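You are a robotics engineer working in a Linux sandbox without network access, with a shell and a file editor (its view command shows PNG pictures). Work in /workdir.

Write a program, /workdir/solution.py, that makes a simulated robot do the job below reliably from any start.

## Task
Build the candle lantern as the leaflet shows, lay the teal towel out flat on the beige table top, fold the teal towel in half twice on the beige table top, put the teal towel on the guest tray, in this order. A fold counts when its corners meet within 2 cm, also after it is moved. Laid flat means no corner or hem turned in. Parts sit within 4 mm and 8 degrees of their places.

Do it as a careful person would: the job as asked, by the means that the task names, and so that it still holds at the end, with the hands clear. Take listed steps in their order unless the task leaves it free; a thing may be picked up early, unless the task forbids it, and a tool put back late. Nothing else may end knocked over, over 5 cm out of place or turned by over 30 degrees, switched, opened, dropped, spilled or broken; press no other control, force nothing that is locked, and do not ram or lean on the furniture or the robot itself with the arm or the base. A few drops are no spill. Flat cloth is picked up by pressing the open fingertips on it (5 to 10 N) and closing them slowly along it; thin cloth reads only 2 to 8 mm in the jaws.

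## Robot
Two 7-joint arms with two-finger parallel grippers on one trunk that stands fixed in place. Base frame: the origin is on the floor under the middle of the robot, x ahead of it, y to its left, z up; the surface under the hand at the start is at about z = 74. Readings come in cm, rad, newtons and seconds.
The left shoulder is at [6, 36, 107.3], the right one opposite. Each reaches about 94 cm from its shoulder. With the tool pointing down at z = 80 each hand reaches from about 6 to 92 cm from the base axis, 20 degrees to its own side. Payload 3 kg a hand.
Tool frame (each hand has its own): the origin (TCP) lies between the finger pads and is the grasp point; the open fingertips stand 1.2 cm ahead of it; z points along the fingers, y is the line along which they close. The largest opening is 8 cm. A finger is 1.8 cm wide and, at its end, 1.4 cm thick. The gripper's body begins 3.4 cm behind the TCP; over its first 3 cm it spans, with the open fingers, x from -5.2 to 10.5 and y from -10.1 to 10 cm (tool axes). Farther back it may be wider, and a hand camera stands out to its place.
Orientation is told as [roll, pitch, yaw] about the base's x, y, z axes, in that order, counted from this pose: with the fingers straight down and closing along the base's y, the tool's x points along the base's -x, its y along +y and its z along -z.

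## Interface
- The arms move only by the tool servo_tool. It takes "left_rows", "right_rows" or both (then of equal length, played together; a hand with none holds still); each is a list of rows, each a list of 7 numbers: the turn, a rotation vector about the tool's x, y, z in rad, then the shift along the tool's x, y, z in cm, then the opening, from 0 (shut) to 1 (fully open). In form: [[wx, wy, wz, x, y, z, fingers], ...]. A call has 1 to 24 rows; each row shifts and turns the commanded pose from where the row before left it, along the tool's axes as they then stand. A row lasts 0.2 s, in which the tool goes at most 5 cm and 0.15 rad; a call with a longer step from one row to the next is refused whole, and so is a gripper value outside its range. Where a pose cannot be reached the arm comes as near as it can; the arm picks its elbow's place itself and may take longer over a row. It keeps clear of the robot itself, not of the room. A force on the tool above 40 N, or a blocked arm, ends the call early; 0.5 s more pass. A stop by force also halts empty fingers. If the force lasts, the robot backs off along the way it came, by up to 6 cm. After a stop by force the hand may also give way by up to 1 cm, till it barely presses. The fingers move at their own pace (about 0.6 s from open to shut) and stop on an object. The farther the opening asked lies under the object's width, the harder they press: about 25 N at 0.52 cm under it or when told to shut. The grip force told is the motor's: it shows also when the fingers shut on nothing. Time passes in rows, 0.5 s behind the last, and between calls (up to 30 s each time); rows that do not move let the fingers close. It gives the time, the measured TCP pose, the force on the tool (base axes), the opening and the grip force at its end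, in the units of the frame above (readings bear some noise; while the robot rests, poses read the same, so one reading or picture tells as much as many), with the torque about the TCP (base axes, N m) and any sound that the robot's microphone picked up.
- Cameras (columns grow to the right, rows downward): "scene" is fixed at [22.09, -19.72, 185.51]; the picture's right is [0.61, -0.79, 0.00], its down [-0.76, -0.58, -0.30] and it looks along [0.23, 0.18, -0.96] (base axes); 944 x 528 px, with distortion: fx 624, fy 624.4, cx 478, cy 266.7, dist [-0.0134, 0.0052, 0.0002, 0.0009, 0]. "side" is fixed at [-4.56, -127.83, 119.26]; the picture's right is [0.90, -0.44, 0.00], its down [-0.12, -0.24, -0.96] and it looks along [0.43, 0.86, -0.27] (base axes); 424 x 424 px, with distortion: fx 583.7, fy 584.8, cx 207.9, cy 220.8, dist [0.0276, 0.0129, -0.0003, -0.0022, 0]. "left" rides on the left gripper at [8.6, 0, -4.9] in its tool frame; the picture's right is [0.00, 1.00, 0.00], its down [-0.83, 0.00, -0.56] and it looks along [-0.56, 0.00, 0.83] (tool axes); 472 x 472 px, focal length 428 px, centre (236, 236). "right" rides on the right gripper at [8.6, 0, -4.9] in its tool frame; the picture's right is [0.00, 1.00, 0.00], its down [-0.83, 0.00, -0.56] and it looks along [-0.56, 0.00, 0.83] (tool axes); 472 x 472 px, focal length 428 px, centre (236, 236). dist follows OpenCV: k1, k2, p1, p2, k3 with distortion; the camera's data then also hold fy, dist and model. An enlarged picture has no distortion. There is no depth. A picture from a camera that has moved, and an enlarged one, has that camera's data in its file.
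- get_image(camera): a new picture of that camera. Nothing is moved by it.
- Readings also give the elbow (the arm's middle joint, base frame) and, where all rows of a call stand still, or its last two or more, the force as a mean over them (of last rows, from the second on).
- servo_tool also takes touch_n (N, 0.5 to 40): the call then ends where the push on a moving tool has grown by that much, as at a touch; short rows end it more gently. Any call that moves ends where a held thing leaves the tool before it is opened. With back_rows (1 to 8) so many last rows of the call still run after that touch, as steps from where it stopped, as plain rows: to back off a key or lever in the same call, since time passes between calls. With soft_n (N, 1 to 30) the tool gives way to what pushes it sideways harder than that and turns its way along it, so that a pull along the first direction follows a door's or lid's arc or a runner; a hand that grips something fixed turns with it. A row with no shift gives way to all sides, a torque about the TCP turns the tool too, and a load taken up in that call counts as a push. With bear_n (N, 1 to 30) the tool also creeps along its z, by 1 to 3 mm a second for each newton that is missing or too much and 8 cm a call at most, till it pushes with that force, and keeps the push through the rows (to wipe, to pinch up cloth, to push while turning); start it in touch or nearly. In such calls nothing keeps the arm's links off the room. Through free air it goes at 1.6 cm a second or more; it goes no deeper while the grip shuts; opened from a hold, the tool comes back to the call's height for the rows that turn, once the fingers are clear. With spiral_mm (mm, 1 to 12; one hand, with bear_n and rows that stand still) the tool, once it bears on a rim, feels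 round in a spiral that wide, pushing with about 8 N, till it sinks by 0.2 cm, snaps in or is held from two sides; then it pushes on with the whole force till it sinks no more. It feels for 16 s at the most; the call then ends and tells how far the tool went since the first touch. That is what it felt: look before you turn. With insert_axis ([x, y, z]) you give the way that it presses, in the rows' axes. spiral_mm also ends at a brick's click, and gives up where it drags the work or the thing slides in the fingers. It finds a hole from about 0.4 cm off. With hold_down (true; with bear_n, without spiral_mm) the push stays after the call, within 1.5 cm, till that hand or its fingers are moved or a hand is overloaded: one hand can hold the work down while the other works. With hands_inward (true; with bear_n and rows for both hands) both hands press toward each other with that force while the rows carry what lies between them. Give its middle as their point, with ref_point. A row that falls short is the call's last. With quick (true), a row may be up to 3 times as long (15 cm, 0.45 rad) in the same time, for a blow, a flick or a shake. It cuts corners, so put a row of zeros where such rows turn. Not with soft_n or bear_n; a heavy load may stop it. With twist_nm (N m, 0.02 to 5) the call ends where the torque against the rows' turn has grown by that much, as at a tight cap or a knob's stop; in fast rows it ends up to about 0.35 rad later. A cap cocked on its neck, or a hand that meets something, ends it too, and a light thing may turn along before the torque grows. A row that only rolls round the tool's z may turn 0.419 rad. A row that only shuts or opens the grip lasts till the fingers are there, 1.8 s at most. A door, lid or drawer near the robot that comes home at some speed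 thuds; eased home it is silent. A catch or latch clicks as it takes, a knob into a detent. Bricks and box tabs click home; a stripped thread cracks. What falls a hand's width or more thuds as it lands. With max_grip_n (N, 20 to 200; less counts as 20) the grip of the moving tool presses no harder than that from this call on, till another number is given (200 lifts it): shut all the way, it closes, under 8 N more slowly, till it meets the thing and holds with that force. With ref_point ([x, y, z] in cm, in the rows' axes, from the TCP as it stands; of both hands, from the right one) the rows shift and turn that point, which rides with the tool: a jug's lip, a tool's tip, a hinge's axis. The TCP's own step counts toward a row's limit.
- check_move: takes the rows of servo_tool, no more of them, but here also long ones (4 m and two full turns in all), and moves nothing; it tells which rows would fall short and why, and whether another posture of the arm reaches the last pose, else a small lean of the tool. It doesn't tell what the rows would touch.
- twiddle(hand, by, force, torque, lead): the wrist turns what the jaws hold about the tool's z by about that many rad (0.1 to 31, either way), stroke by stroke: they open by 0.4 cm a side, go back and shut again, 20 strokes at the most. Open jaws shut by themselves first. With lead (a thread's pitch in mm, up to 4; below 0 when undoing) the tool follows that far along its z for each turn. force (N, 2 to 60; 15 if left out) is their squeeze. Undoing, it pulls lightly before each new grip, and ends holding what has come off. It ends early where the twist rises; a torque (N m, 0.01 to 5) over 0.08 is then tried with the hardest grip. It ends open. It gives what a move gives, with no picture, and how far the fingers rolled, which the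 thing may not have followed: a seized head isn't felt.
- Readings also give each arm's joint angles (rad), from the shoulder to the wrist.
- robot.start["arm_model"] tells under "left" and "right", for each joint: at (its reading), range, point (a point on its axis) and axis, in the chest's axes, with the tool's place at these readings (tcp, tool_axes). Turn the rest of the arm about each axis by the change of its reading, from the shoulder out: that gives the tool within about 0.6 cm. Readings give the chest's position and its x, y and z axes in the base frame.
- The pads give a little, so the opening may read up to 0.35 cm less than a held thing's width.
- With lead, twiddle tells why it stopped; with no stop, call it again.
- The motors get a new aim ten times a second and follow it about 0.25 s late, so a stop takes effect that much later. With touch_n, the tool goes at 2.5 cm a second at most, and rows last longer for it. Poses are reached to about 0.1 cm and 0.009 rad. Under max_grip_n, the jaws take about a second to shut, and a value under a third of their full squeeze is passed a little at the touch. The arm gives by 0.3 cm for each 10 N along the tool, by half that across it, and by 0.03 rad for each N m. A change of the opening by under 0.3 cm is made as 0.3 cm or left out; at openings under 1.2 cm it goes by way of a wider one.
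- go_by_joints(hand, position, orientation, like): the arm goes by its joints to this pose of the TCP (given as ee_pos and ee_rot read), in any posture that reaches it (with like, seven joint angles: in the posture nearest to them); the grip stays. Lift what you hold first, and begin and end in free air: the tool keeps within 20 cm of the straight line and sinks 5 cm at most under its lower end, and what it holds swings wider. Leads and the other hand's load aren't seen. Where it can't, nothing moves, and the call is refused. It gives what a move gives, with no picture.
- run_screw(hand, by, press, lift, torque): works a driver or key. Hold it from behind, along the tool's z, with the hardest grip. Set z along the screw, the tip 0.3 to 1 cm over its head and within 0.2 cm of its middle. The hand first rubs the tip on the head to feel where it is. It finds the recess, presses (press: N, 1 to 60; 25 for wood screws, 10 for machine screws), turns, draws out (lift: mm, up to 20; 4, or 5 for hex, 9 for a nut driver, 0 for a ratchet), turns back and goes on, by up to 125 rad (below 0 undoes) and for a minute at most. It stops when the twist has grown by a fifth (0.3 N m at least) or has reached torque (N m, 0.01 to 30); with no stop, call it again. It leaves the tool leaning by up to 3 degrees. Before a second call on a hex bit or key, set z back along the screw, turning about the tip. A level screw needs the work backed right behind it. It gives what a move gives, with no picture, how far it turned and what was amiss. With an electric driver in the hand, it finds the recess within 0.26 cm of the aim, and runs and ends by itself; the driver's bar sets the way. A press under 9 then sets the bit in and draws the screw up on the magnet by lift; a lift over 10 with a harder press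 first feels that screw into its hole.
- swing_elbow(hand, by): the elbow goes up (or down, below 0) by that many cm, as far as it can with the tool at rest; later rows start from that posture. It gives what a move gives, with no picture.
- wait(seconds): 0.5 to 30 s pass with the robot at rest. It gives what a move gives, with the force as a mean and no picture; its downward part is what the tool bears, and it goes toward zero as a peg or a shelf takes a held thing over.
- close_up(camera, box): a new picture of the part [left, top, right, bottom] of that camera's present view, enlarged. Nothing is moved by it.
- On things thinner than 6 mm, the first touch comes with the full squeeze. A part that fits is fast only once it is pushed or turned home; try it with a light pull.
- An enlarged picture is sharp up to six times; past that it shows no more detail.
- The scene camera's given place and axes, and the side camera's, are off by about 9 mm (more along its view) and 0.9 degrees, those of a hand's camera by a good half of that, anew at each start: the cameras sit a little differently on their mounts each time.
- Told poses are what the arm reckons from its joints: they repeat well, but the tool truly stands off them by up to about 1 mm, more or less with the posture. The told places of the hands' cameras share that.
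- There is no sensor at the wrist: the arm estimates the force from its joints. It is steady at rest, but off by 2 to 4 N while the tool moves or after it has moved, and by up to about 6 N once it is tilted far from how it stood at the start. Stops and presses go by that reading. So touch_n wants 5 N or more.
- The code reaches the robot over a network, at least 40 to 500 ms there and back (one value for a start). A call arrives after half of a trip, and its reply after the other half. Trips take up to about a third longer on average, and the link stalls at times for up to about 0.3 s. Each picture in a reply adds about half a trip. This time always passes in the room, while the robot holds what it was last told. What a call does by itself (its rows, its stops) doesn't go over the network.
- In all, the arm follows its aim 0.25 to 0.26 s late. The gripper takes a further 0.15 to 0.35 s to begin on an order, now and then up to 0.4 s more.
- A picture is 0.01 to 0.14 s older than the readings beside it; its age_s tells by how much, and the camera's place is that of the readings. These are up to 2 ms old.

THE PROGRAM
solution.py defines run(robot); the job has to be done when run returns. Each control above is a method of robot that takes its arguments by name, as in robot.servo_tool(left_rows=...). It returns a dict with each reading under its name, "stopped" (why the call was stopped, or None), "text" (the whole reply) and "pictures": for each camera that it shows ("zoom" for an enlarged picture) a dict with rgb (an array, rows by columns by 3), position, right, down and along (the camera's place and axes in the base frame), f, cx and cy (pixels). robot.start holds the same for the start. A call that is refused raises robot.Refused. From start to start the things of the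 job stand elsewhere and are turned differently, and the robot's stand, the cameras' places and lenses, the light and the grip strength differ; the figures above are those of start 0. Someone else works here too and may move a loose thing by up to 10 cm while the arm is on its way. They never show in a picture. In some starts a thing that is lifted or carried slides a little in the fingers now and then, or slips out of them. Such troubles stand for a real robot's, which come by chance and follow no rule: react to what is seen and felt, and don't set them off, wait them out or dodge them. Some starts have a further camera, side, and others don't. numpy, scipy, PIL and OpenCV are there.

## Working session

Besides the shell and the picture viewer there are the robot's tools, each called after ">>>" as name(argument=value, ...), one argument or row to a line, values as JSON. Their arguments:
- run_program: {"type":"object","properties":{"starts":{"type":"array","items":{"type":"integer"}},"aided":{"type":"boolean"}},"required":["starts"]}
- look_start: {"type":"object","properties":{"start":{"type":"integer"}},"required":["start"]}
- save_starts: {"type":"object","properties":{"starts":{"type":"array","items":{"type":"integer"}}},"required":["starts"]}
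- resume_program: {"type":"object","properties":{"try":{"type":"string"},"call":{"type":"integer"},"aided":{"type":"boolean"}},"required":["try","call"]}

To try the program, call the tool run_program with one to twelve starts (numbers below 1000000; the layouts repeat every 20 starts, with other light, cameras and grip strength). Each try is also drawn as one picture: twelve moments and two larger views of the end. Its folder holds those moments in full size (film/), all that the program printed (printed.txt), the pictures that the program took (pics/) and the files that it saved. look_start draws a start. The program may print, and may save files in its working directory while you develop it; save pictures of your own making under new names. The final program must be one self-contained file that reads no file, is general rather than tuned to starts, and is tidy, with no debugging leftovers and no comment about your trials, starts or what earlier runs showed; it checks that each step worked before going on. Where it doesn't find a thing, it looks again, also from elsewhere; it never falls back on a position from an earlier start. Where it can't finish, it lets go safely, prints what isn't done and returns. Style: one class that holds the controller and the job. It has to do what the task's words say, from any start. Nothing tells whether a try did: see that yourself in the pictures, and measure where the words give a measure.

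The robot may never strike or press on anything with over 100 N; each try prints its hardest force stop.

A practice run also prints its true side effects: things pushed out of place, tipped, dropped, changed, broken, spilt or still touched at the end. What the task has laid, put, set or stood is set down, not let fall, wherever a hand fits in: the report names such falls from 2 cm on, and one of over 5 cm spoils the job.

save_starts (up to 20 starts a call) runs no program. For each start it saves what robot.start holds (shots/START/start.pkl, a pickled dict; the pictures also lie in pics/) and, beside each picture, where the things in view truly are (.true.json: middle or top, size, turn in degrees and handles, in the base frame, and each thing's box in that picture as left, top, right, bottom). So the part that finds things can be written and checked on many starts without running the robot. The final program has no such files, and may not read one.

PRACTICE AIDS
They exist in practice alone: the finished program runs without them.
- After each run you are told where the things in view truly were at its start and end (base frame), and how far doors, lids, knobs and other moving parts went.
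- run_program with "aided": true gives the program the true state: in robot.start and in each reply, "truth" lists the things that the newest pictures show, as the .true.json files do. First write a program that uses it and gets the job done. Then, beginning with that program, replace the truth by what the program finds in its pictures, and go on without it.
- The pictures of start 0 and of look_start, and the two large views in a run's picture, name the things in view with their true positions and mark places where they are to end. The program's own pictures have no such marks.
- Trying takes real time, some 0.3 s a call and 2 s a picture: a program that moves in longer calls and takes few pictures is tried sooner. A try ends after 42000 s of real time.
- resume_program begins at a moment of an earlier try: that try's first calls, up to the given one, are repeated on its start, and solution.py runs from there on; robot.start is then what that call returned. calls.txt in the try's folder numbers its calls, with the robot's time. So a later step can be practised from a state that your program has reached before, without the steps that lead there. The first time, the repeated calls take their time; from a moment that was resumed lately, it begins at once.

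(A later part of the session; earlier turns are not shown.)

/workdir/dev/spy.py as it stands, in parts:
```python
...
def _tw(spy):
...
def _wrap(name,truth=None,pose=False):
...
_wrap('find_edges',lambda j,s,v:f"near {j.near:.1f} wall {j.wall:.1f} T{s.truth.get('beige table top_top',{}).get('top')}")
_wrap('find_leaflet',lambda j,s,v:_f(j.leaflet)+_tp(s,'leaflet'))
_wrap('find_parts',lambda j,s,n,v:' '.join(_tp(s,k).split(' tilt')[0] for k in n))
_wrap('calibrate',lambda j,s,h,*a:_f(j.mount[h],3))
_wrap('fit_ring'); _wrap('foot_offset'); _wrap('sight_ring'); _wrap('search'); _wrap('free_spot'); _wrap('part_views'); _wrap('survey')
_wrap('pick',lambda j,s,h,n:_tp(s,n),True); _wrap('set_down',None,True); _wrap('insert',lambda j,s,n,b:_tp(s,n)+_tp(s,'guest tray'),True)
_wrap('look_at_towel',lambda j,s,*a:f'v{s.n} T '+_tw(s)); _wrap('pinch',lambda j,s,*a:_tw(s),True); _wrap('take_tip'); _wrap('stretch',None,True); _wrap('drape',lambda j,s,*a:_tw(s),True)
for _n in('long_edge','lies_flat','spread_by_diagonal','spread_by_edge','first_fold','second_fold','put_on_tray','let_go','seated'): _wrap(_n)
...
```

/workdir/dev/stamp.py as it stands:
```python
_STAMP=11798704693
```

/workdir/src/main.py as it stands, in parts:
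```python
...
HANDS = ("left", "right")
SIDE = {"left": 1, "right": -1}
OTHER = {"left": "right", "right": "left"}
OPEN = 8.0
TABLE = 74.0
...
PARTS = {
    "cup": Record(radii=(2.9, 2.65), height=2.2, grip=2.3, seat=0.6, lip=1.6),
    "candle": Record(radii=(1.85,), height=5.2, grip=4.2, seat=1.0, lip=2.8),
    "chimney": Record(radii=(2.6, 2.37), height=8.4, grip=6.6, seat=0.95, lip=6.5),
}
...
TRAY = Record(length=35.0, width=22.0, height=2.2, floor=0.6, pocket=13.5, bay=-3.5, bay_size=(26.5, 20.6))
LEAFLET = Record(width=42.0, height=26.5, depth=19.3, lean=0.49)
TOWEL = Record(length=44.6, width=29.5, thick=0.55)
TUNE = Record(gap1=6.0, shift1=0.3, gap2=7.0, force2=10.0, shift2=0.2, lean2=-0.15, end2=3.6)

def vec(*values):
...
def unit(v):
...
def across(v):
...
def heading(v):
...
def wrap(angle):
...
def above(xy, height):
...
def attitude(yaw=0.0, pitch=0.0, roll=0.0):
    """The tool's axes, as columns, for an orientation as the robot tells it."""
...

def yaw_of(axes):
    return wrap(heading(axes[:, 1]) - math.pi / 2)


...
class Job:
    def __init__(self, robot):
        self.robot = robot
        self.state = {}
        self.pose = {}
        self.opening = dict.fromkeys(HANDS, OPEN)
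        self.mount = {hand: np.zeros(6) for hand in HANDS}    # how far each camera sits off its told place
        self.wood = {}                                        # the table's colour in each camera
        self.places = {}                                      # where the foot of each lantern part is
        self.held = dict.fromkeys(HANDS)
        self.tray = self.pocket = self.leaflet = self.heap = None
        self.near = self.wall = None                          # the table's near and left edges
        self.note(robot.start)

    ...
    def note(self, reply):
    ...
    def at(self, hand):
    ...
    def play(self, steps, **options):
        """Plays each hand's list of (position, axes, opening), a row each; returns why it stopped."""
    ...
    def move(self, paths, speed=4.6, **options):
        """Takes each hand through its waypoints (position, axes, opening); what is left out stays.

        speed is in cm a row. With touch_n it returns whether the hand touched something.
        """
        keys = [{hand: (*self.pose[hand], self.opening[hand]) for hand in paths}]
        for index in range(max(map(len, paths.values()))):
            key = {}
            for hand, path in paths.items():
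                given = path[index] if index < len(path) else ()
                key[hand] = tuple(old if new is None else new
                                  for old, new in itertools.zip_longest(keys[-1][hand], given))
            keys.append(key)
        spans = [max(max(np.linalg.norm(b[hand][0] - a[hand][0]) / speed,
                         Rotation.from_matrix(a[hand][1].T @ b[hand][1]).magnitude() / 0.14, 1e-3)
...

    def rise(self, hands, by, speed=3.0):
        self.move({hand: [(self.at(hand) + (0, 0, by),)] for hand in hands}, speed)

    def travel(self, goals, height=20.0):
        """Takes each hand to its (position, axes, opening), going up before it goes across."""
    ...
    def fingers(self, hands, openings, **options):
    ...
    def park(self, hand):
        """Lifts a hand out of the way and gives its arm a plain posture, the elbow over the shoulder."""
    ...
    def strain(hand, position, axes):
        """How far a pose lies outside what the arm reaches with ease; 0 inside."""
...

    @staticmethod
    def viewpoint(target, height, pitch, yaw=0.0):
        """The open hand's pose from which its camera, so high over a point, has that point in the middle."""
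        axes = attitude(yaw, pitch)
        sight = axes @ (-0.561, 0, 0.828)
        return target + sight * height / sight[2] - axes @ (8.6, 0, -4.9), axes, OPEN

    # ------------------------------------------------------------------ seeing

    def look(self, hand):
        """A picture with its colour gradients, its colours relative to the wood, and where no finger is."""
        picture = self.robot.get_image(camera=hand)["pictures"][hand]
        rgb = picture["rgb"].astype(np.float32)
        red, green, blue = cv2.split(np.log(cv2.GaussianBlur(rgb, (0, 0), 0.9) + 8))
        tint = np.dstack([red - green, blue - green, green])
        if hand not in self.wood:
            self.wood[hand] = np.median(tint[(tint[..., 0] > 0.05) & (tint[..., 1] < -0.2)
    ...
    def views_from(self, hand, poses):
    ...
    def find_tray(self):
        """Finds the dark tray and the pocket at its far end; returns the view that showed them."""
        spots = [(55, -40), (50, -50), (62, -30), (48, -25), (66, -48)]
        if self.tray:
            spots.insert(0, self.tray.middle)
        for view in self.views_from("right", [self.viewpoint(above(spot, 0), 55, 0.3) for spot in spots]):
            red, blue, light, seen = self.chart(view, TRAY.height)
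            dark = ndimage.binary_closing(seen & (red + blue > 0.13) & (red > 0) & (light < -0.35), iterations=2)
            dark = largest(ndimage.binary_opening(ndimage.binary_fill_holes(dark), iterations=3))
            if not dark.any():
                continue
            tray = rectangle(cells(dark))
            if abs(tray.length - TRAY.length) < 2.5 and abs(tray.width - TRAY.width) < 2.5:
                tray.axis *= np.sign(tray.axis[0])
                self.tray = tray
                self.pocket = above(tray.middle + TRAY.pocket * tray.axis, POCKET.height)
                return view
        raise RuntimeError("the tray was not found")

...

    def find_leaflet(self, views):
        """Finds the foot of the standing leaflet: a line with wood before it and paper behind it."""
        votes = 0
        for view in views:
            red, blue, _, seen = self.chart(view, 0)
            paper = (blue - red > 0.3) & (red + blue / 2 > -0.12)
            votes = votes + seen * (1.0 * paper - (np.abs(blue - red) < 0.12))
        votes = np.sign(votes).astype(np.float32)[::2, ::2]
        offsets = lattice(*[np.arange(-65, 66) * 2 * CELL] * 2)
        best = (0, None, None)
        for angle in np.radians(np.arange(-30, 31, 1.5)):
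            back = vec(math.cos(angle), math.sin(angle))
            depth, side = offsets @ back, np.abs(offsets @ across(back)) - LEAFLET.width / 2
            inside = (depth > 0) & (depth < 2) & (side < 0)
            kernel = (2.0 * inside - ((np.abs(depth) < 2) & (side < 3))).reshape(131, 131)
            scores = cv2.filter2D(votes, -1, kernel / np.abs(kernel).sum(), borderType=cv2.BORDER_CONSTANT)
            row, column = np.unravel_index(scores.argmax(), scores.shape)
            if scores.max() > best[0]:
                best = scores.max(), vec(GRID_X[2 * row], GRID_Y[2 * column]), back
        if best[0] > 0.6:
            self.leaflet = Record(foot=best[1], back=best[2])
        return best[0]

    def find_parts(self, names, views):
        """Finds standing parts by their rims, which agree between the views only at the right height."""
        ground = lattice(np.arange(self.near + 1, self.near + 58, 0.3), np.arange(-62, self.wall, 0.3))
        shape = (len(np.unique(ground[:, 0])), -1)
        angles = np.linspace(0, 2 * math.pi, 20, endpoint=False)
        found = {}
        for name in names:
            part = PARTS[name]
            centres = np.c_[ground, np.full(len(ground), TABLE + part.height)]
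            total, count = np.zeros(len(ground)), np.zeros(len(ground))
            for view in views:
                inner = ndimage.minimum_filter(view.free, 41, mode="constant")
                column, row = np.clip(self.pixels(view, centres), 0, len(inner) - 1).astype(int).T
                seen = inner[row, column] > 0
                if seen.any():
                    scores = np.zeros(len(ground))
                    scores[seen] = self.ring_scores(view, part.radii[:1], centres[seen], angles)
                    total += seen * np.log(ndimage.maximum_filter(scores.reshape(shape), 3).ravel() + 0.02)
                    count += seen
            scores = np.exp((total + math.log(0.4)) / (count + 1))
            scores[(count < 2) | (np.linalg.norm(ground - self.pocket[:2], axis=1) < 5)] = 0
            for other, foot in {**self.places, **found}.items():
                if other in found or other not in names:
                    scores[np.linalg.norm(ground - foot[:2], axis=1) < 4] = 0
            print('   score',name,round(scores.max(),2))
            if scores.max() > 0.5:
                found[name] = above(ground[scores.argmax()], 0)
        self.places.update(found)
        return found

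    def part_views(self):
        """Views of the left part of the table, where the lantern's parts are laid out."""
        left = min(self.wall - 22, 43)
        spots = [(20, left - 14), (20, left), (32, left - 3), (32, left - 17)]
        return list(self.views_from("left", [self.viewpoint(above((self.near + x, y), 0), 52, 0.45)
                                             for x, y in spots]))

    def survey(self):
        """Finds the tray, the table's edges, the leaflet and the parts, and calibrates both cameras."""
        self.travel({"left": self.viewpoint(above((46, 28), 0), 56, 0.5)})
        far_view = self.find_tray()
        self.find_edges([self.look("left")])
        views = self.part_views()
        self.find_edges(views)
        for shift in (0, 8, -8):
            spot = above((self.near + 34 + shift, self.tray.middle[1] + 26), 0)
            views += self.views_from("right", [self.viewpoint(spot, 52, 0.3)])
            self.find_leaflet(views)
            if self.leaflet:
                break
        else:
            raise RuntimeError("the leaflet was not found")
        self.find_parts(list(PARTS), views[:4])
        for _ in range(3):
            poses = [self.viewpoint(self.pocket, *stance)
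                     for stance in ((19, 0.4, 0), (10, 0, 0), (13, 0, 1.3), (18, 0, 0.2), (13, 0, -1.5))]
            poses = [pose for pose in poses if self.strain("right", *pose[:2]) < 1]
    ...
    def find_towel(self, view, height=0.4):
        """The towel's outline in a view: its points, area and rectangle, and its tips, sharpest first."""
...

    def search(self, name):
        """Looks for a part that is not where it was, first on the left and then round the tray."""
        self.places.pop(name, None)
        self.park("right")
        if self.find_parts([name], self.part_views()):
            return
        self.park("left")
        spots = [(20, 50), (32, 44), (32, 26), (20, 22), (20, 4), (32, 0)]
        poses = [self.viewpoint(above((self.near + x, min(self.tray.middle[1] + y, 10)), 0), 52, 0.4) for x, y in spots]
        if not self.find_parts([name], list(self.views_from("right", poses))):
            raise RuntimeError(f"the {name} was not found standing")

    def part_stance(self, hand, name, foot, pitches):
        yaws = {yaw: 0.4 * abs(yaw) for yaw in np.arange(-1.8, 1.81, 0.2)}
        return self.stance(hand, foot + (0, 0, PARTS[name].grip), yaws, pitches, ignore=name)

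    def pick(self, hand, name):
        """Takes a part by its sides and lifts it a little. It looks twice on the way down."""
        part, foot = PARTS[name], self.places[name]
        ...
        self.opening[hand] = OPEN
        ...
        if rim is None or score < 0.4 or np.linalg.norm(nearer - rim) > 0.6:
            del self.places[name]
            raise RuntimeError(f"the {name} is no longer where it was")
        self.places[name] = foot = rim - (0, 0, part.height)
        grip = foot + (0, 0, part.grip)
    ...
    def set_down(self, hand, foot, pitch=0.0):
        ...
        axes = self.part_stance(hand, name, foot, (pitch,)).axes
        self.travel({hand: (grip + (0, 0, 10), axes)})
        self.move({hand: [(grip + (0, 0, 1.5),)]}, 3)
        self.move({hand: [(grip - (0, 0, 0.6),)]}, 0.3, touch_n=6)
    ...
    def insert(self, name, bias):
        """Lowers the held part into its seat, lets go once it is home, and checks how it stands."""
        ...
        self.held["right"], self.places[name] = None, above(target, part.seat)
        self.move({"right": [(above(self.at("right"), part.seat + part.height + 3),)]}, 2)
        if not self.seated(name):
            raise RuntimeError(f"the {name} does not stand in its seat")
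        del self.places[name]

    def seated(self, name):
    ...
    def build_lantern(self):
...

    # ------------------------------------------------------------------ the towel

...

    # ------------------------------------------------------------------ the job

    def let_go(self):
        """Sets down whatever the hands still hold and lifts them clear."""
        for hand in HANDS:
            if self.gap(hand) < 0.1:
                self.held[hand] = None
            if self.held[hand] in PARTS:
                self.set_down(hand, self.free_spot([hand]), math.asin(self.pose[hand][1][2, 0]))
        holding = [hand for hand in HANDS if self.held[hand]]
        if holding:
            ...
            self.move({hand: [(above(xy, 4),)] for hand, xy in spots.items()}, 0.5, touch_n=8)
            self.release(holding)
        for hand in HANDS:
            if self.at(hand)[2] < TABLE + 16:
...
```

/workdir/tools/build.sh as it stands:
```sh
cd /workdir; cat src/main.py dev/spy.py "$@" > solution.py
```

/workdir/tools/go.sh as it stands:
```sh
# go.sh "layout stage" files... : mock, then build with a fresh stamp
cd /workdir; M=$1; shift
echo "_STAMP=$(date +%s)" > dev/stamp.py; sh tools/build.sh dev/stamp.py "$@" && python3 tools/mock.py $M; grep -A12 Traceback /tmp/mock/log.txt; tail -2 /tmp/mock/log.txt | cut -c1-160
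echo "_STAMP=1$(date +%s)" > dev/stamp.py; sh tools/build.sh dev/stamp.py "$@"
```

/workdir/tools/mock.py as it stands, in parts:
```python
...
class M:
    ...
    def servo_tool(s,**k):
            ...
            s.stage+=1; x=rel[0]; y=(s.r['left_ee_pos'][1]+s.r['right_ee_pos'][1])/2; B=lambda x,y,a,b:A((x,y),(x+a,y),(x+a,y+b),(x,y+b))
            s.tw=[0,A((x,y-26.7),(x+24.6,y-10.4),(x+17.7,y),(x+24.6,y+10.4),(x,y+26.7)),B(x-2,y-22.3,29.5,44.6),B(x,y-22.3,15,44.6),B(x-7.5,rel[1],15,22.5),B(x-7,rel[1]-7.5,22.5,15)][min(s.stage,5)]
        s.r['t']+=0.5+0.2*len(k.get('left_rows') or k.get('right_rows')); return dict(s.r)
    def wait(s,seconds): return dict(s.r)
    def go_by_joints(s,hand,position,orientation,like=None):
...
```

```bash
cd /workdir; cp src/main.py src/main_v1.py
python3 - <<'E'
import re
s=open('src/main.py').read()
def sub(old,new,count=1):
    global s
    assert s.count(old)>=1,old
    s=s.replace(old,new,count)
def between(a,b,new):
    global s
    i=s.index(a); j=s.index(b,i); s=s[:i]+new+s[j:]
sub('TUNE = Record(gap1=6.0, shift1=0.3, gap2=7.0, force2=10.0, shift2=0.2, lean2=-0.15, end2=3.6)',
    'TUNE = Record(psi=-0.35, near=0.9, far=0.3, margin=4.6, end=3.0, apex=11.6, roll=0.0)')
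sub('''def yaw_of(axes):''','''def tilted(axes, way, angle):
    """The axes turned so that the wrist leans by that angle toward a level direction."""
    return Rotation.from_rotvec(angle * vec(*across(way), 0)).as_matrix() @ axes


def on_tips(point, axes, opening=None):
    """The pose that has the middle of the fingertips at a point."""
    return point - 1.2 * axes[:, 2], axes, opening


def yaw_of(axes):''')
sub('''        self.held = dict.fromkeys(HANDS)
''','''        self.last_seen = {}
        self.held = dict.fromkeys(HANDS)
''')
sub('''        keys = [{hand: (*self.pose[hand], self.opening[hand]) for hand in paths}]
''','''        if "left" in paths and self.wall and self.state["left_elbow"][1] > self.wall - 11:
            self.raise_elbow()
        keys = [{hand: (*self.pose[hand], self.opening[hand]) for hand in paths}]
''')
sub('''    def rise(self, hands''','''    def raise_elbow(self):
        """Brings the left elbow back over its shoulder, away from the wall."""
        try:
            self.note(self.robot.swing_elbow(hand="left", by=15))
        except self.robot.Refused:
            pass

    def rise(self, hands''')
sub('''    # ------------------------------------------------------------------ seeing
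''','''    def overlook(self, hand, spot, height, pitch):
        """A viewpoint over a spot on the table; a lower and more slanting one where the arm needs it."""
        poses = [self.viewpoint(above(spot, 0), height - 20 * less, pitch - less) for less in np.arange(0, 0.55, 0.1)]
        for position, _, _ in poses:
            position[1] = SIDE[hand] * max(SIDE[hand] * position[1], -14)
        return min(poses, key=lambda pose: self.strain(hand, pose[0] + (2, 0, 1), pose[1]))

    # ------------------------------------------------------------------ seeing
''')
sub('[self.viewpoint(above(spot, 0), 55, 0.3) for spot in spots]','[self.overlook("right", spot, 55, 0.3) for spot in spots]')
sub('''        if best[0] > 0.6:
            self.leaflet = Record(foot=best[1], back=best[2])
        return best[0]
''','''        if best[0] > least:
            self.leaflet = Record(foot=best[1], back=best[2])
''')
sub('def find_leaflet(self, views):','def find_leaflet(self, views, least):')
sub('''        found = {}
        for name in names:''','''        depth, side = ((ground - self.leaflet.foot) @ np.c_[self.leaflet.back, across(self.leaflet.back)]).T
        barred = (np.linalg.norm(ground - self.pocket[:2], axis=1) < 5) | ((depth > -1) & (np.abs(side) < LEAFLET.width / 2))
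        found = {}
        for name in names:''')
sub('scores[(count < 2) | (np.linalg.norm(ground - self.pocket[:2], axis=1) < 5)] = 0','scores[(count < 2) | barred] = 0')
sub("            print('   score',name,round(scores.max(),2))\n","")
sub('''        return list(self.views_from("left", [self.viewpoint(above((self.near + x, y), 0), 52, 0.45)
                                             for x, y in spots]))''','''        return list(self.views_from("left", [self.overlook("left", (self.near + x, y), 52, 0.45) for x, y in spots]))''')
between('        for shift in (0, 8, -8):','            if self.leaflet:','''        for shift, least in ((0, 0.6), (8, 0.55), (-8, 0.45)):
            spot = self.near + 34 + shift, self.tray.middle[1] + 26
            views += self.views_from("right", [self.overlook("right", spot, 52, 0.3)])
            self.find_leaflet(views, least)
''')
between('    def search(self, name):','    def part_stance','''    def search(self, name):
        """Looks for a part that is not where it was: round that place, then all over the table."""
        sweeps = [("left", [(self.near + x, self.wall - y) for x in (10, 24, 36) for y in (22, 38)]),
                  ("right", [(self.near + x, self.tray.middle[1] + y) for y in (44, 22, 2) for x in (10, 24, 36)])]
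        if name in self.last_seen:
            spot = self.last_seen.pop(name)[:2]
            spot[1] = min(spot[1], self.wall - 20)
            sweeps.insert(0, ("left" if spot[1] > 5 else "right", spot + [(0, -6), (0, 5), (9, 0)]))
        for hand, spots in sweeps:
            self.park(OTHER[hand])
            poses = [self.overlook(hand, (max(x, 40), y), 50, 0.45 if x > 36 else 0.7) for x, y in spots]
            if self.find_parts([name], list(self.views_from(hand, poses))):
                return
        raise RuntimeError(f"the {name} was not found standing")

''')
sub('''            del self.places[name]
            raise RuntimeError(f"the {name} is no longer where it was")''','''            self.last_seen[name] = self.places.pop(name)
            raise RuntimeError(f"the {name} is no longer where it was")''')
sub('''        del self.places[name]
        self.rise([hand], 1.5, 1.0)
''','''        self.rise([hand], 8, 1.0)
        del self.places[name]
''')
sub('"""Takes a part by its sides and lifts it a little. It looks twice on the way down."""','"""Takes a part by its sides and lifts it gently. It looks twice on the way down."""')
sub('''        self.travel({hand: (grip + (0, 0, 10), axes)})
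''','''        self.travel({hand: (grip + (0, 0, 9), axes)})
''')
sub('''        self.move({"right": [(above(self.at("right"), part.seat + part.height + 3),)]}, 2)
        if not self.seated(name):
            raise RuntimeError(f"the {name} does not stand in its seat")
        del self.places[name]
''','''        self.move({"right": [(above(self.at("right"), part.seat + part.height + 3),)]}, 2)
        if not self.seated(name):
            raise RuntimeError(f"the {name} does not stand in its seat")
        del self.places[name]
''')
between('    # ------------------------------------------------------------------ the towel','    # ------------------------------------------------------------------ the job',open('/dev/stdin').read() if 0 else '@@TOWEL@@')
sub('''            if self.gap(hand) < 0.1:
                self.held[hand] = None
''','''            if self.gap(hand) < 0.1:
                if self.held[hand] in PARTS:
                    self.last_seen[self.held[hand]] = self.at(hand)
                self.held[hand] = None
''')
towel='''    # ------------------------------------------------------------------ handling cloth

    @property
    def bench(self):
        """The free stretch of table between the tray, the leaflet and the robot."""
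        right = self.tray.middle[1] + (np.abs(self.tray.axis) @ (TRAY.width, TRAY.length)) / 2
        ends = [self.leaflet.foot + side * LEAFLET.width / 2 * across(self.leaflet.back) for side in (-1, 1)]
        return Record(near=max(self.near + 2, 29.5), far=min(end[0] for end in ends), middle=max(0, right + 29.5))

    def look_at_towel(self, spot=None, height=58):
        """Looks for the towel with the right hand, moving on till it sees all of it."""
        self.park("left")
        middle = vec(self.bench.near + 14.5, self.bench.middle)
        spots = [middle if spot is None else spot, middle + (8, -25), middle + (8, 15), self.tray.middle]
        towel = None
        for _ in range(4):
            self.travel({"right": self.overlook("right", spots.pop(0) + (0.11 * height, 0), height, 0.4)})
            towel = self.find_towel(self.look("right")) or towel
            if towel and towel.whole:
                break
            if towel:
                spots.insert(0, towel.box.middle)
                height = 60
        if not towel:
            raise RuntimeError("the towel was not found")
        return towel

    def pinch(self, grips, opening, layers=1, start=5.3, outward=None):
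        """Presses the open fingertips on the cloth and closes them slowly along it; grips maps each hand
        to a spot and its axes. Returns the hands that came up empty.

        With outward, the spot is that of the inner fingertip, which stays there while the outer one,
        set lower, comes from beyond the hem and so takes all the layers.
        """
        def pose(hand, gap, height):
            spot, axes = grips[hand]
            point = above(spot, height)
            if outward is not None:
                axes = tilted(axes, outward, min(0.25, 0.3 * layers / gap))
                point += axes[:, 1] * np.sign(axes[:2, 1] @ outward) * gap / 2
            return on_tips(point, axes, gap)

        self.move({hand: [pose(hand, opening, start + 3), pose(hand, opening, start)] for hand in grips}, 3)
        if any(np.linalg.norm(self.at(hand) - pose(hand, opening, start)[0]) > 1 for hand in grips):
            raise RuntimeError("the towel lies out of reach")
        resting = np.mean([self.state[hand + "_wrist_force"][2] for hand in grips])
        self.move({hand: [pose(hand, opening, 0.3 * layers + (0.1 if outward is None else -0.2))] for hand in grips},
                  0.5, touch_n=8)
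        gaps = [opening] * 2 + list(np.arange(opening, 0.7 + 0.45 * layers, -0.36))
        while gaps:
            steps = {}
            for hand in grips:
                height = self.at(hand)[2] - pose(hand, gaps[0], 0)[0][2]
                steps[hand] = [pose(hand, gap, height) for gap in gaps] + [(*pose(hand, gaps[-1] - 0.4, height)[:2], 0)] * 2
            if not self.play(steps, bear_n=10 + float(np.clip(resting - 0.5, -1.5, 2.5))):
                break
            gaps = [gap for gap in gaps[1:] if gap < max(map(self.gap, grips)) - 0.1]
        else:
            self.fingers(grips, [0, 0])
        for hand in grips:
            self.held[hand] = "towel"
        goals = {hand: [(self.at(hand) + (0, 0, 2.0),)] for hand in grips}
        try:
            self.move(goals, 1.5)
        except RuntimeError:
            self.move(goals, 1.5)
        missed = [hand for hand in grips if self.gap(hand) < 0.15]
        for hand in missed:
            self.held[hand] = None
        return missed

    def check_hold(self, hands, least=0.1):
        if any(self.gap(hand) < least for hand in hands):
            raise RuntimeError("the towel slipped out of the fingers")

    def release(self, hands, opening=4.0, still=None):
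        """Opens the fingers slowly; with still, the finger that lies that way stays where it is."""
        steps = {}
        for hand in hands:
            position, axes = self.pose[hand]
            shift = 0 if still is None else -axes[:, 1] * np.sign(axes[:2, 1] @ still) / 2
            steps[hand] = [(position + shift * (gap - self.gap(hand)), axes, gap)
                           for gap in np.linspace(self.gap(hand) + 0.8, opening, 7)]
            self.held[hand] = None
        self.play(steps)

    def turn_out(self, way, opening, axes):
        """Lets go of a hem that has curled back, and sweeps it over with the trailing fingers."""
        self.release(HANDS, opening, way)
        self.move({hand: [(self.at(hand) + (*(ahead * way), up), axes[hand]) for ahead, up in ((3, 0.3), (6.5, 2.5), (6.5, 10))]
                   for hand in HANDS}, 2)

    # ------------------------------------------------------------------ laying the towel flat

    def tip_grip(self, hand, tip, closing, inset=3.2, turn=0.0):
        """Where and how to pinch a tip, the fingers closing about along the given direction."""
        xy = tip.point + inset * tip.inward
        yaws = {}
        for flip, (skew, cost) in itertools.product((-1, 1), ((0, 0), (-0.4, 1), (0.4, 1), (-0.8, 2), (0.8, 2), (1.57, 3))):
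            yaw = wrap(heading(closing) + flip * math.pi / 2 + skew)
            later = SIDE[hand] * wrap(yaw + turn)
            yaws[yaw] = cost + 0.5 * abs(later + 0.6) + 3 * max(0, later - 1.4, -2.2 - later)
        stance = self.stance(hand, above(xy, 1.6), yaws)
        stance.xy = xy
        return stance

    def take_tip(self, hand, tip, crosswise=False):
        """Pinches a tip of the towel after a closer look; returns the way the cloth ran from it."""
        for attempt in range(4):
            grip = self.tip_grip(hand, tip, across(tip.inward) if crosswise else tip.inward)
            self.travel({hand: (above(tip.point + 2 * tip.inward, 16), grip.axes, OPEN)})
            towel = self.find_towel(self.look(hand))
            tips = [seen for seen in (towel.tips if towel else []) if np.linalg.norm(seen.point - tip.point) < 4 + attempt]
            if not tips:
                break
            tip = min(tips, key=lambda seen: np.linalg.norm(seen.point - tip.point) + seen.angle / 30)
            grip = self.tip_grip(hand, tip, across(tip.inward) if crosswise else tip.inward, 3.2 + 0.6 * attempt)
            if not self.pinch({hand: (grip.xy, grip.axes)}, 6.0 if attempt or crosswise else 5.0):
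                return wrap(heading(tip.inward) - grip.yaw)
            crosswise = not crosswise
        raise RuntimeError("a tip of the towel could not be pinched")

    def stretch(self, span, yaws):
        """Lifts the towel with both hands and draws it taut; returns how far apart the hands are."""
        bench = self.bench
        x = max(bench.near + 22, 53)
        self.move({hand: [(above(self.at(hand), max(12, self.at(hand)[2] - TABLE)),),
                          (above((x, bench.middle + SIDE[hand] * span / 2), 34), attitude(yaws[hand]))]
                   for hand in HANDS})
        for _ in range(3):
            self.check_hold(HANDS)
            self.move({hand: [(above((x, bench.middle + SIDE[hand] * 27), 34),)] for hand in HANDS}, 0.5, touch_n=5)
            span = self.at("left")[1] - self.at("right")[1]
            if span > 53 or self.state["right_wrist_force"][1] - self.state["left_wrist_force"][1] > 4:
                break
        self.check_hold(HANDS)
        return span

    def spread(self, span, yaws, length):
        """Lays the towel, which hangs taut and so long from both hands, on the bench from the far side to
        the near. Its hem meets the table in motion, so that it trails out."""
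        bench = self.bench
        end = bench.near + 4
        run = min(33, bench.far - 0.5 - end)

        def path(hand, points):
            y = bench.middle + SIDE[hand] * (span - 1.2) / 2
            axes = self.stance(hand, above((end, y), 2.4), {yaws[hand]: 0}).axes
            return [(above((end + back, y), height), axes) for back, height in points]

        self.move({hand: path(hand, [(run, length + 1.2)]) for hand in HANDS}, 3)
        self.note(self.robot.wait(seconds=1.5))
        self.check_hold(HANDS)
        curve = [(run - 3, length + 0.3), (run - 11, length - 2.5), (0.4 * run, 0.6 * length), (3, 4.6), (0, 2.4)]
        self.move({hand: path(hand, curve) for hand in HANDS}, 4.8)

    def spread_by_diagonal(self, towel):
        """Hangs the towel by a tip and takes the tip that hangs lowest, till both are opposite corners."""
        bench = self.bench
        x, y = max(bench.near + 16, 47), bench.middle

        def hand_for(tip):
            return "left" if tip.point[1] > y + 4 else "right"

        if not towel.tips:
            raise RuntimeError("the towel shows no tip to take")
        tip = min(towel.tips, key=lambda tip: tip.angle / 25 + self.tip_grip(hand_for(tip), tip, tip.inward).cost)
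        hand = hand_for(tip)
        self.park(OTHER[hand])
        runs = {hand: self.take_tip(hand, tip)}
        self.rise([hand], 6)
        for _ in range(4):
            free, side = OTHER[hand], SIDE[hand]
            if self.held[free]:
                self.move({hand: [(self.at(hand) + (0, 0, 6),)], free: [(self.at(free) + (0, side * 6, -8),)]}, 3)
                self.release([free], 5.0)
                self.move({free: [(self.at(free) + (0, -side * 8, 6),)]})
                self.park(free)
            self.move({hand: [(above((x, y - side * 8), 58), attitude(0, -0.9))]})
            self.note(self.robot.wait(seconds=0.5))
            self.move({hand: [(above((x, y + side * 6), 40), attitude(0, -0.6)), (above((x, y + side * 27), 22), attitude())],
                       free: [(), self.viewpoint(above((x, y - side * 6), 0), 40, 0.3)]})
            self.check_hold([hand])
            tail = self.find_towel(self.look(free))
            if not tail or not tail.tips:
                raise RuntimeError("the towel's hanging end was not found")
            runs[free] = self.take_tip(free, min(tail.tips, key=lambda tip: side * tip.point[1]), crosswise=True)
            yaws = {key: float(np.clip(wrap(-SIDE[key] * math.pi / 2 - runs[key]), -1.5, 1.5)) for key in HANDS}
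            span = self.stretch(np.linalg.norm(self.at("left") - self.at("right")), yaws)
            if span > 44:
                break
            hand = free
        self.spread(span, yaws, 26.0)
        self.release(HANDS)
        self.rise(HANDS, 8)

    def long_edge(self, towel):
        """The long edge that runs from the farthest corner, with a grip for each end; or None. Where the
        towel lies double, that corner belongs to the upper layer."""
        corner = max((tip for tip in towel.tips if tip.angle < 135), key=lambda tip: tip.point[0], default=None)
        choices = []
        for other in towel.tips if corner else ():
            tips = dict(zip(HANDS, sorted((corner, other), key=lambda tip: -tip.point[1])))
            edge = tips["left"].point - tips["right"].point
            misfit = np.linalg.norm(edge) - TOWEL.length
            if edge[1] > 25 and -7 < misfit < 2.5:
                turn = math.pi / 2 - heading(edge)
                grips = {hand: self.tip_grip(hand, tips[hand], across(edge), turn=turn) for hand in HANDS}
                cost = abs(misfit) + max(0, other.angle - 108) / 15 - 0.15 * other.point[0]
                choices.append(Record(cost=cost, tips=tips, grips=grips, turn=turn))
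        return min(choices, key=lambda choice: choice.cost, default=None)

    def spread_by_edge(self, edge):
        grips = {hand: (grip.xy, grip.axes) for hand, grip in edge.grips.items()}
        self.travel({hand: (above(xy, 20), axes, 5.0) for hand, (xy, axes) in grips.items()})
        missed = HANDS
        for extra in (0, 0.9, 1.8):
            missed = self.pinch({hand: (grips[hand][0] + extra * edge.tips[hand].inward, grips[hand][1])
                                 for hand in missed}, 5.0 + extra / 2, start=3.3)
            if not missed:
                break
        else:
            raise RuntimeError("a corner of the towel could not be pinched")
        yaws = {hand: wrap(grip.yaw + edge.turn) for hand, grip in edge.grips.items()}
        self.spread(self.stretch(min(np.linalg.norm(self.at("left") - self.at("right")), 36), yaws), yaws, 26.5)
        self.turn_out(vec(-1, 0), 6.0, {hand: tilted(self.pose[hand][1], vec(1, 0), 0.12) for hand in HANDS})

    def lies_flat(self, towel):
        """Whether the outline is that of the whole towel, with four square corners, all on the table."""
        box = towel.box
        corners = [box.middle + a * box.length / 2 * box.axis + b * box.width / 2 * across(box.axis)
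                   for a in (-1, 1) for b in (-1, 1)]
        square = all(any(tip.angle < 124 and np.linalg.norm(tip.point - corner) < 2.2 for tip in towel.tips)
                     for corner in corners)
        return (square and towel.area > 0.965 * TOWEL.length * TOWEL.width and abs(box.axis[1]) > 0.85
                and towel.points[:, 0].min() > self.near - 0.6)

    def flatten(self):
        """Spreads the towel till it lies flat; returns its outline."""
        lifts, area = 0, 0
        for _ in range(14):
            try:
                towel = self.look_at_towel()
                if self.lies_flat(towel):
                    return towel
                gaining = lifts == 0 or towel.area > min(area + 100, 900)
                edge = self.long_edge(towel) if gaining and lifts < 5 else None
                lifts, area = lifts + 1 if edge else 0, towel.area
                if edge:
                    self.spread_by_edge(edge)
                else:
                    self.spread_by_diagonal(towel)
            except RuntimeError as trouble:
                print(f"Setback: {trouble}")
                self.let_go()
        raise RuntimeError("the towel could not be laid flat")

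    # ------------------------------------------------------------------ folding the towel

    @staticmethod
    def leftward(towel):
        """The axis of the towel's rectangle that points most to the left."""
        axis = max((towel.box.axis, across(towel.box.axis)), key=lambda axis: abs(axis[1]))
        return axis * np.sign(axis[1])

    @staticmethod
    def crossing(towel, axis, along):
        """The two ends of a cut across the towel, so far along an axis from its middle; the right one first."""
        lengthwise, crosswise = ((towel.points - towel.box.middle) @ np.c_[axis, across(axis)]).T
        cut = crosswise[np.abs(lengthwise - along) < 1]
        if not len(cut):
            raise RuntimeError("the towel's outline has a gap")
        return towel.box.middle + along * axis + np.outer(np.percentile(cut, (0.5, 99.5)), across(axis))

    def check_fold(self, towel, length, width):
        if not (-2 < towel.box.length - length < 3 and -1.5 < towel.box.width - width < 3
                and towel.area > 0.85 * towel.box.length * towel.box.width):
            raise RuntimeError(f"the folded towel measures {towel.box.length:.1f} by {towel.box.width:.1f} cm")

    def first_fold(self, towel):
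        """Lifts the towel by its short midline, so that it hangs double, and lays it down to the right.

        The next fold will push the inner layer out by its own thickness. To share that between both
        pairs of corners, the wrists lean apart here, which sets the upper layer a little nearer.
        """
        outward, reach = -across(self.leftward(towel)), TOWEL.width / 2 - 3.2
        x, y = max(self.near + 16.5, 42.5), -5
        spots = {hand: self.crossing(towel, outward, SIDE[hand] * reach).mean(0) + 0.3 * across(outward) for hand in HANDS}
        lean = max((0.05, 0.15, 0.25), key=lambda pitch: pitch - self.strain("left", above(spots["left"] + (1, -3), 2), attitude(0, pitch)))
        pitches, rolls = {"left": lean, "right": lean - 0.35}, {"left": TUNE.far, "right": -TUNE.near}
        grips = {hand: (spots[hand], attitude(heading(outward) + TUNE.psi, pitches[hand])) for hand in HANDS}

        def paths(points):
            return {hand: [(above((x + SIDE[hand] * reach, y + back), height),
                            tilted(attitude(TUNE.psi, pitches[hand]), vec(0, 1), np.clip(rolls[hand], -most, most)))
                           for back, height, most in points] for hand in HANDS}

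        self.travel({hand: (above(xy, 18) + (0, 6 * SIDE[hand], 0), axes, 6.0) for hand, (xy, axes) in grips.items()})
        if self.pinch(grips, 6.0, start=2.0):
            raise RuntimeError("the towel's midline could not be pinched")
        self.move(paths([(5, 12, 0), (7, 25, 0.5), (26, 24, 1.2)]), 3)
        self.note(self.robot.wait(seconds=1.5))
        self.check_hold(HANDS)
        self.move(paths([(23, 22.5, 1.2), (15, 19.7, 1.2), (10, 13.3, 1.0), (5, 7.5, 0.7), (2, 4.6, 0.35), (0, 3, 0.2)]), 4.8)
        self.release(HANDS)
        self.rise(HANDS, 8)
        half = self.look_at_towel(vec(x + 2, y + 10), 50)
        self.check_fold(half, TOWEL.width, TOWEL.length / 2)
        return half

    def second_fold(self, half):
        """Takes both layers at the far edge and turns them over, kept taut, onto the near edge."""
        axis = self.leftward(half)
        edge = np.array([self.crossing(half, axis, along)[0] for along in np.linspace(-5, 8, 6)])
        axis = unit(vec(np.polyfit(edge[:, 1], edge[:, 0], 1)[0], 1))
        outward, grips, hems = -across(axis), {}, {}
        for hand in HANDS:
            along = (half.box.middle - edge.mean(0)) @ axis + SIDE[hand] * (half.box.width / 2 - 3.2)
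            spot = edge.mean(0) + along * axis
            grips[hand] = spot - TUNE.margin * outward, attitude(heading(outward) - SIDE[hand] * math.pi / 2, -0.25)
            hems[hand] = spot - TOWEL.width * outward
        self.travel({hand: (above(xy, 16), axes, TUNE.margin + 0.8) for hand, (xy, axes) in grips.items()})
        self.pinch(grips, TUNE.margin + 0.8, 2, 2.8, outward)
        self.check_hold(HANDS, 0.45)
        first, last = TOWEL.width - TUNE.margin + 0.4, TUNE.end + TUNE.margin - 4.6
        arc = [(last + (first - last) * (1 + math.cos(angle)) / 2, 1.2 + (TUNE.apex - 1.2) * math.sin(angle), angle / math.pi)
               for angle in np.linspace(0.4, 2.8, 8)] + [(last, 2.8 + 1.3 * TUNE.roll, 1)]
        self.move({hand: [on_tips(above(hems[hand] + ahead * outward, height), tilted(grips[hand][1], -outward, share * TUNE.roll))
                          for ahead, height, share in arc] for hand in HANDS}, 2.8)
        self.check_hold(HANDS, 0.3)
        self.turn_out(-outward, 5.5, {hand: grips[hand][1] for hand in HANDS})
        packet = self.look_at_towel((hems["left"] + hems["right"]) / 2 + 7 * outward, 42)
        self.check_fold(packet, TOWEL.length / 2, TOWEL.width / 2)
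        return packet

    def put_on_tray(self, packet):
        """Takes the folded towel by its last fold and draws it, fold first, over the rim into the tray."""
        axis, side = self.leftward(packet), across(self.tray.axis)
        outward, yaw = -across(axis), heading(axis)
        spot = self.crossing(packet, axis, 0.3)[0] - 5.5 * outward
        self.travel({"right": (above(spot, 16), attitude(yaw), 6.3)})
        self.pinch({"right": (spot, attitude(yaw))}, 6.3, 4, 4.0, outward)
        self.check_hold(["right"], 0.7)
        start, square = self.at("right")[:2], heading(self.tray.axis)
        bay = self.tray.middle + TRAY.bay * self.tray.axis
        turn = [(start + (4, -3), 5, yaw - 0.4, 0.1), (start + (5, -9), 5, yaw - 1, 0.2), (start + (4, -15), 5.5, square, 0.25)]
        enter = [(bay + back * side, height, square, lean)
                 for back, height, lean in ((21, 6, 0.3), (17, 8.5, 0.5), (3, 8.5, 0.5), (-1.5, 7.5, 0.5), (-2.4, 5, 0))]
        self.move({"right": [(above(xy, height), tilted(attitude(yaw), across(vec(math.cos(yaw), math.sin(yaw))), lean))
                             for xy, height, yaw, lean in turn + enter]}, 1.8)
        self.check_hold(["right"], 0.5)
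        self.move({"right": [(above(self.at("right"), 3.4),)]}, 0.5, touch_n=6)
        self.release(["right"], 6.5, side)
        self.rise(["right"], 8, 2)
        packet = self.look_at_towel(bay, 42)
        self.check_fold(packet, TOWEL.length / 2, TOWEL.width / 2)
        if np.any(np.abs((packet.points - bay) @ np.c_[self.tray.axis, side]).max(0) > vec(*TRAY.bay_size) / 2 + 1.5):
            raise RuntimeError("the towel does not lie within the tray")

    def serve_towel(self):
        for _ in range(4):
            towel = self.flatten()
            try:
                self.put_on_tray(self.second_fold(self.first_fold(towel)))
                return
            except RuntimeError as trouble:
                print(f"Setback: {trouble}")
                self.let_go()
        raise RuntimeError("the towel could not be folded and laid on the tray")

'''
sub('@@TOWEL@@',towel)
sub('''            self.release(holding)
        for hand in HANDS:''','''            self.release(holding)
        for hand in HANDS:''')
open('src/main.py','w').write(s)
t=open('dev/spy.py').read()
t=t.replace("_wrap('find_leaflet',lambda j,s,v:","_wrap('find_leaflet',lambda j,s,*v:").replace("_wrap('drape',lambda j,s,*a:_tw(s),True)","_wrap('spread',lambda j,s,*a:_tw(s),True); _wrap('turn_out',lambda j,s,*a:_tw(s),True); _wrap('release',lambda j,s,*a:_tw(s),True); _wrap('raise_elbow',lambda j,s:str(j.state['left_elbow']))")
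t=t.replace("_wrap('fit_ring'); _wrap('foot_offset'); _wrap('sight_ring'); ","_wrap('foot_offset'); _wrap('sight_ring'); ")
open('dev/spy.py','w').write(t)
m=open('tools/mock.py').read()
m=m.replace("    def wait(s,","    def swing_elbow(s,**k): return dict(s.r)\n    def wait(s,")
m=m.replace("B(x-2,y-22.3,29.5,44.6),B(x,y-22.3,15,44.6),B(x-7.5,rel[1],15,22.5),B(x-7,rel[1]-7.5,22.5,15)]","B(x-4,y-22.3,29.5,44.6),B(x-3.2,y,29.5,22.5),B(x-4,y-11.2,15.5,22.5),B(x-11,rel[1]-5,22.5,15)]")
open('tools/mock.py','w').write(m)
E
cat > dev/b1.py <<'E'
import os, random, json
_CAP=1000
def _K(j): return np.array(j.robot.truth.get('teal towel',{}).get('own_corners',np.zeros((4,3))))-[0,0,74]
def _rec(j,tag,**k): print('DATA',json.dumps(dict(tag=tag,t=j.state['t'],K=_K(j).round(2).tolist(),**k)),flush=True)
def _draw(R): TUNE.__dict__.update(psi=R.uniform(-.55,-.05),near=R.uniform(.5,1.05),far=R.uniform(-.25,.7),margin=R.choice([4.2,4.6,4.6]),end=R.uniform(2.0,3.6),apex=R.uniform(10.8,12.6),roll=R.choice([0,0,.3,.55]))
def _job(j):
    R=random.Random(os.urandom(8)); j.build_lantern()
    while True:
        _draw(R); towel=j.flatten(); _rec(j,'flat',**{k:round(v,2) for k,v in vars(TUNE).items()})
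        try:
            half=j.first_fold(towel); _rec(j,'half')
            try: p=j.second_fold(half)
            finally: _rec(j,'packet')
            if j.state['t']>_CAP-260:
                globals()['_CAP']+=60
                try: j.put_on_tray(p)
                finally: _rec(j,'tray')
                return
        except RuntimeError as e:
            print('Setback:',e); j.let_go()
            if j.state['t']>_CAP-200: return
E
sh tools/go.sh "2" ; grep -vE "sight_ring|foot_offset" /tmp/mock/log.txt | cut -c1-150 | tail -32
```

```text
Done: the lantern is built and the folded towel lies on the tray.
END 342.90000000000003 real 9
207s #148   pinch 6.0 -> ()  | L[52.5 1.7 77.6] g1.6 f[0 0 0] R[47.0 -25.0 96.0] g1.6 f[0 0 0]
207s #148  take_tip left -> 0.00 
215s #150  stretch 32.9 -> 54.00  | L[53.0 29.0 108.0] g1.6 f[0 0 0] R[53.0 -25.0 108.0] g1.6 f[0 0 0]
219s #153  spread 54.0 26.0 -> None  | L[33.5 28.4 76.4] g1.6 f[0 0 0] R[33.5 -24.4 76.4] g1.6 f[0 0 0]
221s #154  release  -> None  | L[33.5 28.4 76.4] g4.0 f[0 0 0] R[33.5 -24.4 76.4] g4.0 f[0 0 0]
222s #155 spread_by_diagonal  -> None 
229s #158 look_at_towel  -> towel(area 843 53.0x24.6 at [45.8 2.0] ax [0.00 1.00] tips [34 -24]78 [34 28]78 [58 -8]96 [58 12]96) v43 T 
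229s #158 lies_flat  -> False 
229s #158 long_edge  -> (cost=-4.51 tips={lef:(point=[33.80 28.40] inward=[0.45 -0.89] angle=78.49) rig:(point=[58.00 -8.40] inward=[-0.98 0.19] angle
241s #163  pinch 5.0 -> ()  | L[35.2 25.5 77.6] g1.6 f[0 0 0] R[54.6 -7.3 77.5] g1.6 f[0 0 0]
248s #165  stretch  -> 54.00  | L[53.0 29.0 108.0] g1.6 f[0 0 0] R[53.0 -25.0 108.0] g1.6 f[0 0 0]
252s #168  spread 54.0 26.5 -> None  | L[33.5 28.4 76.4] g1.6 f[0 0 0] R[33.5 -24.4 76.4] g1.6 f[0 0 0]
254s #169   release 6.0 -> None  | L[35.7 28.4 76.4] g6.0 f[0 0 0] R[35.7 -24.4 76.4] g6.0 f[0 0 0]
256s #170  turn_out 6.0 -> None  | L[29.2 28.4 86.4] g6.0 f[0 0 0] R[29.2 -24.4 86.4] g6.0 f[0 0 0]
256s #170 spread_by_edge  -> None 
263s #173 look_at_towel  -> towel(area 1320 44.6x29.6 at [44.7 2.0] ax [0.00 1.00] tips [30 -20]108 [30 24]108 [59 -20]108 [59 24]108) v44 T 
263s #173 lies_flat  -> True 
275s #178  pinch 6.0 -> ()  | L[56.5 2.2 77.6] g1.6 f[0 0 0] R[33.0 2.3 77.6] g1.6 f[0 0 0]
283s #182  release  -> None  | L[54.0 -5.0 77.0] g4.0 f[0 0 0] R[30.9 -5.0 77.0] g4.0 f[0 0 0]
290s #186  look_at_towel  -> towel(area 669 29.6x22.6 at [42.5 6.2] ax [-1.00 0.00] tips [28 -5]108 [28 17]108 [57 -5]108 [57 17]108) v45 T 
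290s #186 first_fold  -> towel(area 669 29.6x22.6 at [42.5 6.2] ax [-1.00 0.00] tips [28 -5]108 [28 17]108 [57 -5]108 [57 17]108) 
301s #191  pinch 5.4 2.8 -> ()  | L[53.6 14.6 77.4] g1.6 f[0 0 0] R[53.6 -2.2 77.4] g1.6 f[0 0 0]
306s #193   release 5.5 -> None  | L[32.6 14.6 78.0] g5.5 f[0 0 0] R[32.6 -2.2 78.0] g5.5 f[0 0 0]
309s #194  turn_out 5.5 -> None  | L[26.1 14.6 88.0] g5.5 f[0 0 0] R[26.1 -2.2 88.0] g5.5 f[0 0 0]
315s #197  look_at_towel  -> towel(area 352 22.6x15.6 at [34.9 6.2] ax [0.00 1.00] tips [27 -5]108 [27 17]108 [43 -5]108 [43 17]108) v46 T 
315s #197 second_fold  -> towel(area 352 22.6x15.6 at [34.9 6.2] ax [0.00 1.00] tips [27 -5]108 [27 17]108 [43 -5]108 [43 17]108) 
327s #202  pinch 6.3 4.0 -> ()  | R[38.5 6.5 77.9] g1.6 f[0 0 0]
338s #206  release 6.5 -> None  | R[41.9 -43.4 77.4] g6.5 f[0 0 0]
341s #209  look_at_towel  -> towel(area 339 22.6x15.0 at [42.2 -38.8] ax [-1.00 0.00] tips [31 -46]108 [31 -32]108 [53 -46]108 [53 -32]108) v47 T 
341s #209 put_on_tray  -> None 
Done: the lantern is built and the folded towel lies on the tray.
END 342.90000000000003 real 9
```

```bash
cd /workdir; TRUTH=1 sh tools/go.sh "18" dev/b1.py; grep -c DATA /tmp/mock/log.txt
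```

```text
Traceback (most recent call last):
  File "/workdir/solution.py", line 1158, in run
    try: _job(j)
         ~~~~^^^
  File "/workdir/solution.py", line 1170, in _job
    _draw(R); towel=j.flatten(); _rec(j,'flat',**{k:round(v,2) for k,v in vars(TUNE).items()})
                    ~~~~~~~~~^^
  File "/workdir/solution.py", line 917, in flatten
    raise RuntimeError("the towel could not be laid flat")
RuntimeError: the towel could not be laid flat
END 931.899999999999 real 17
RuntimeError: the towel could not be laid flat
END 931.899999999999 real 17
3
```

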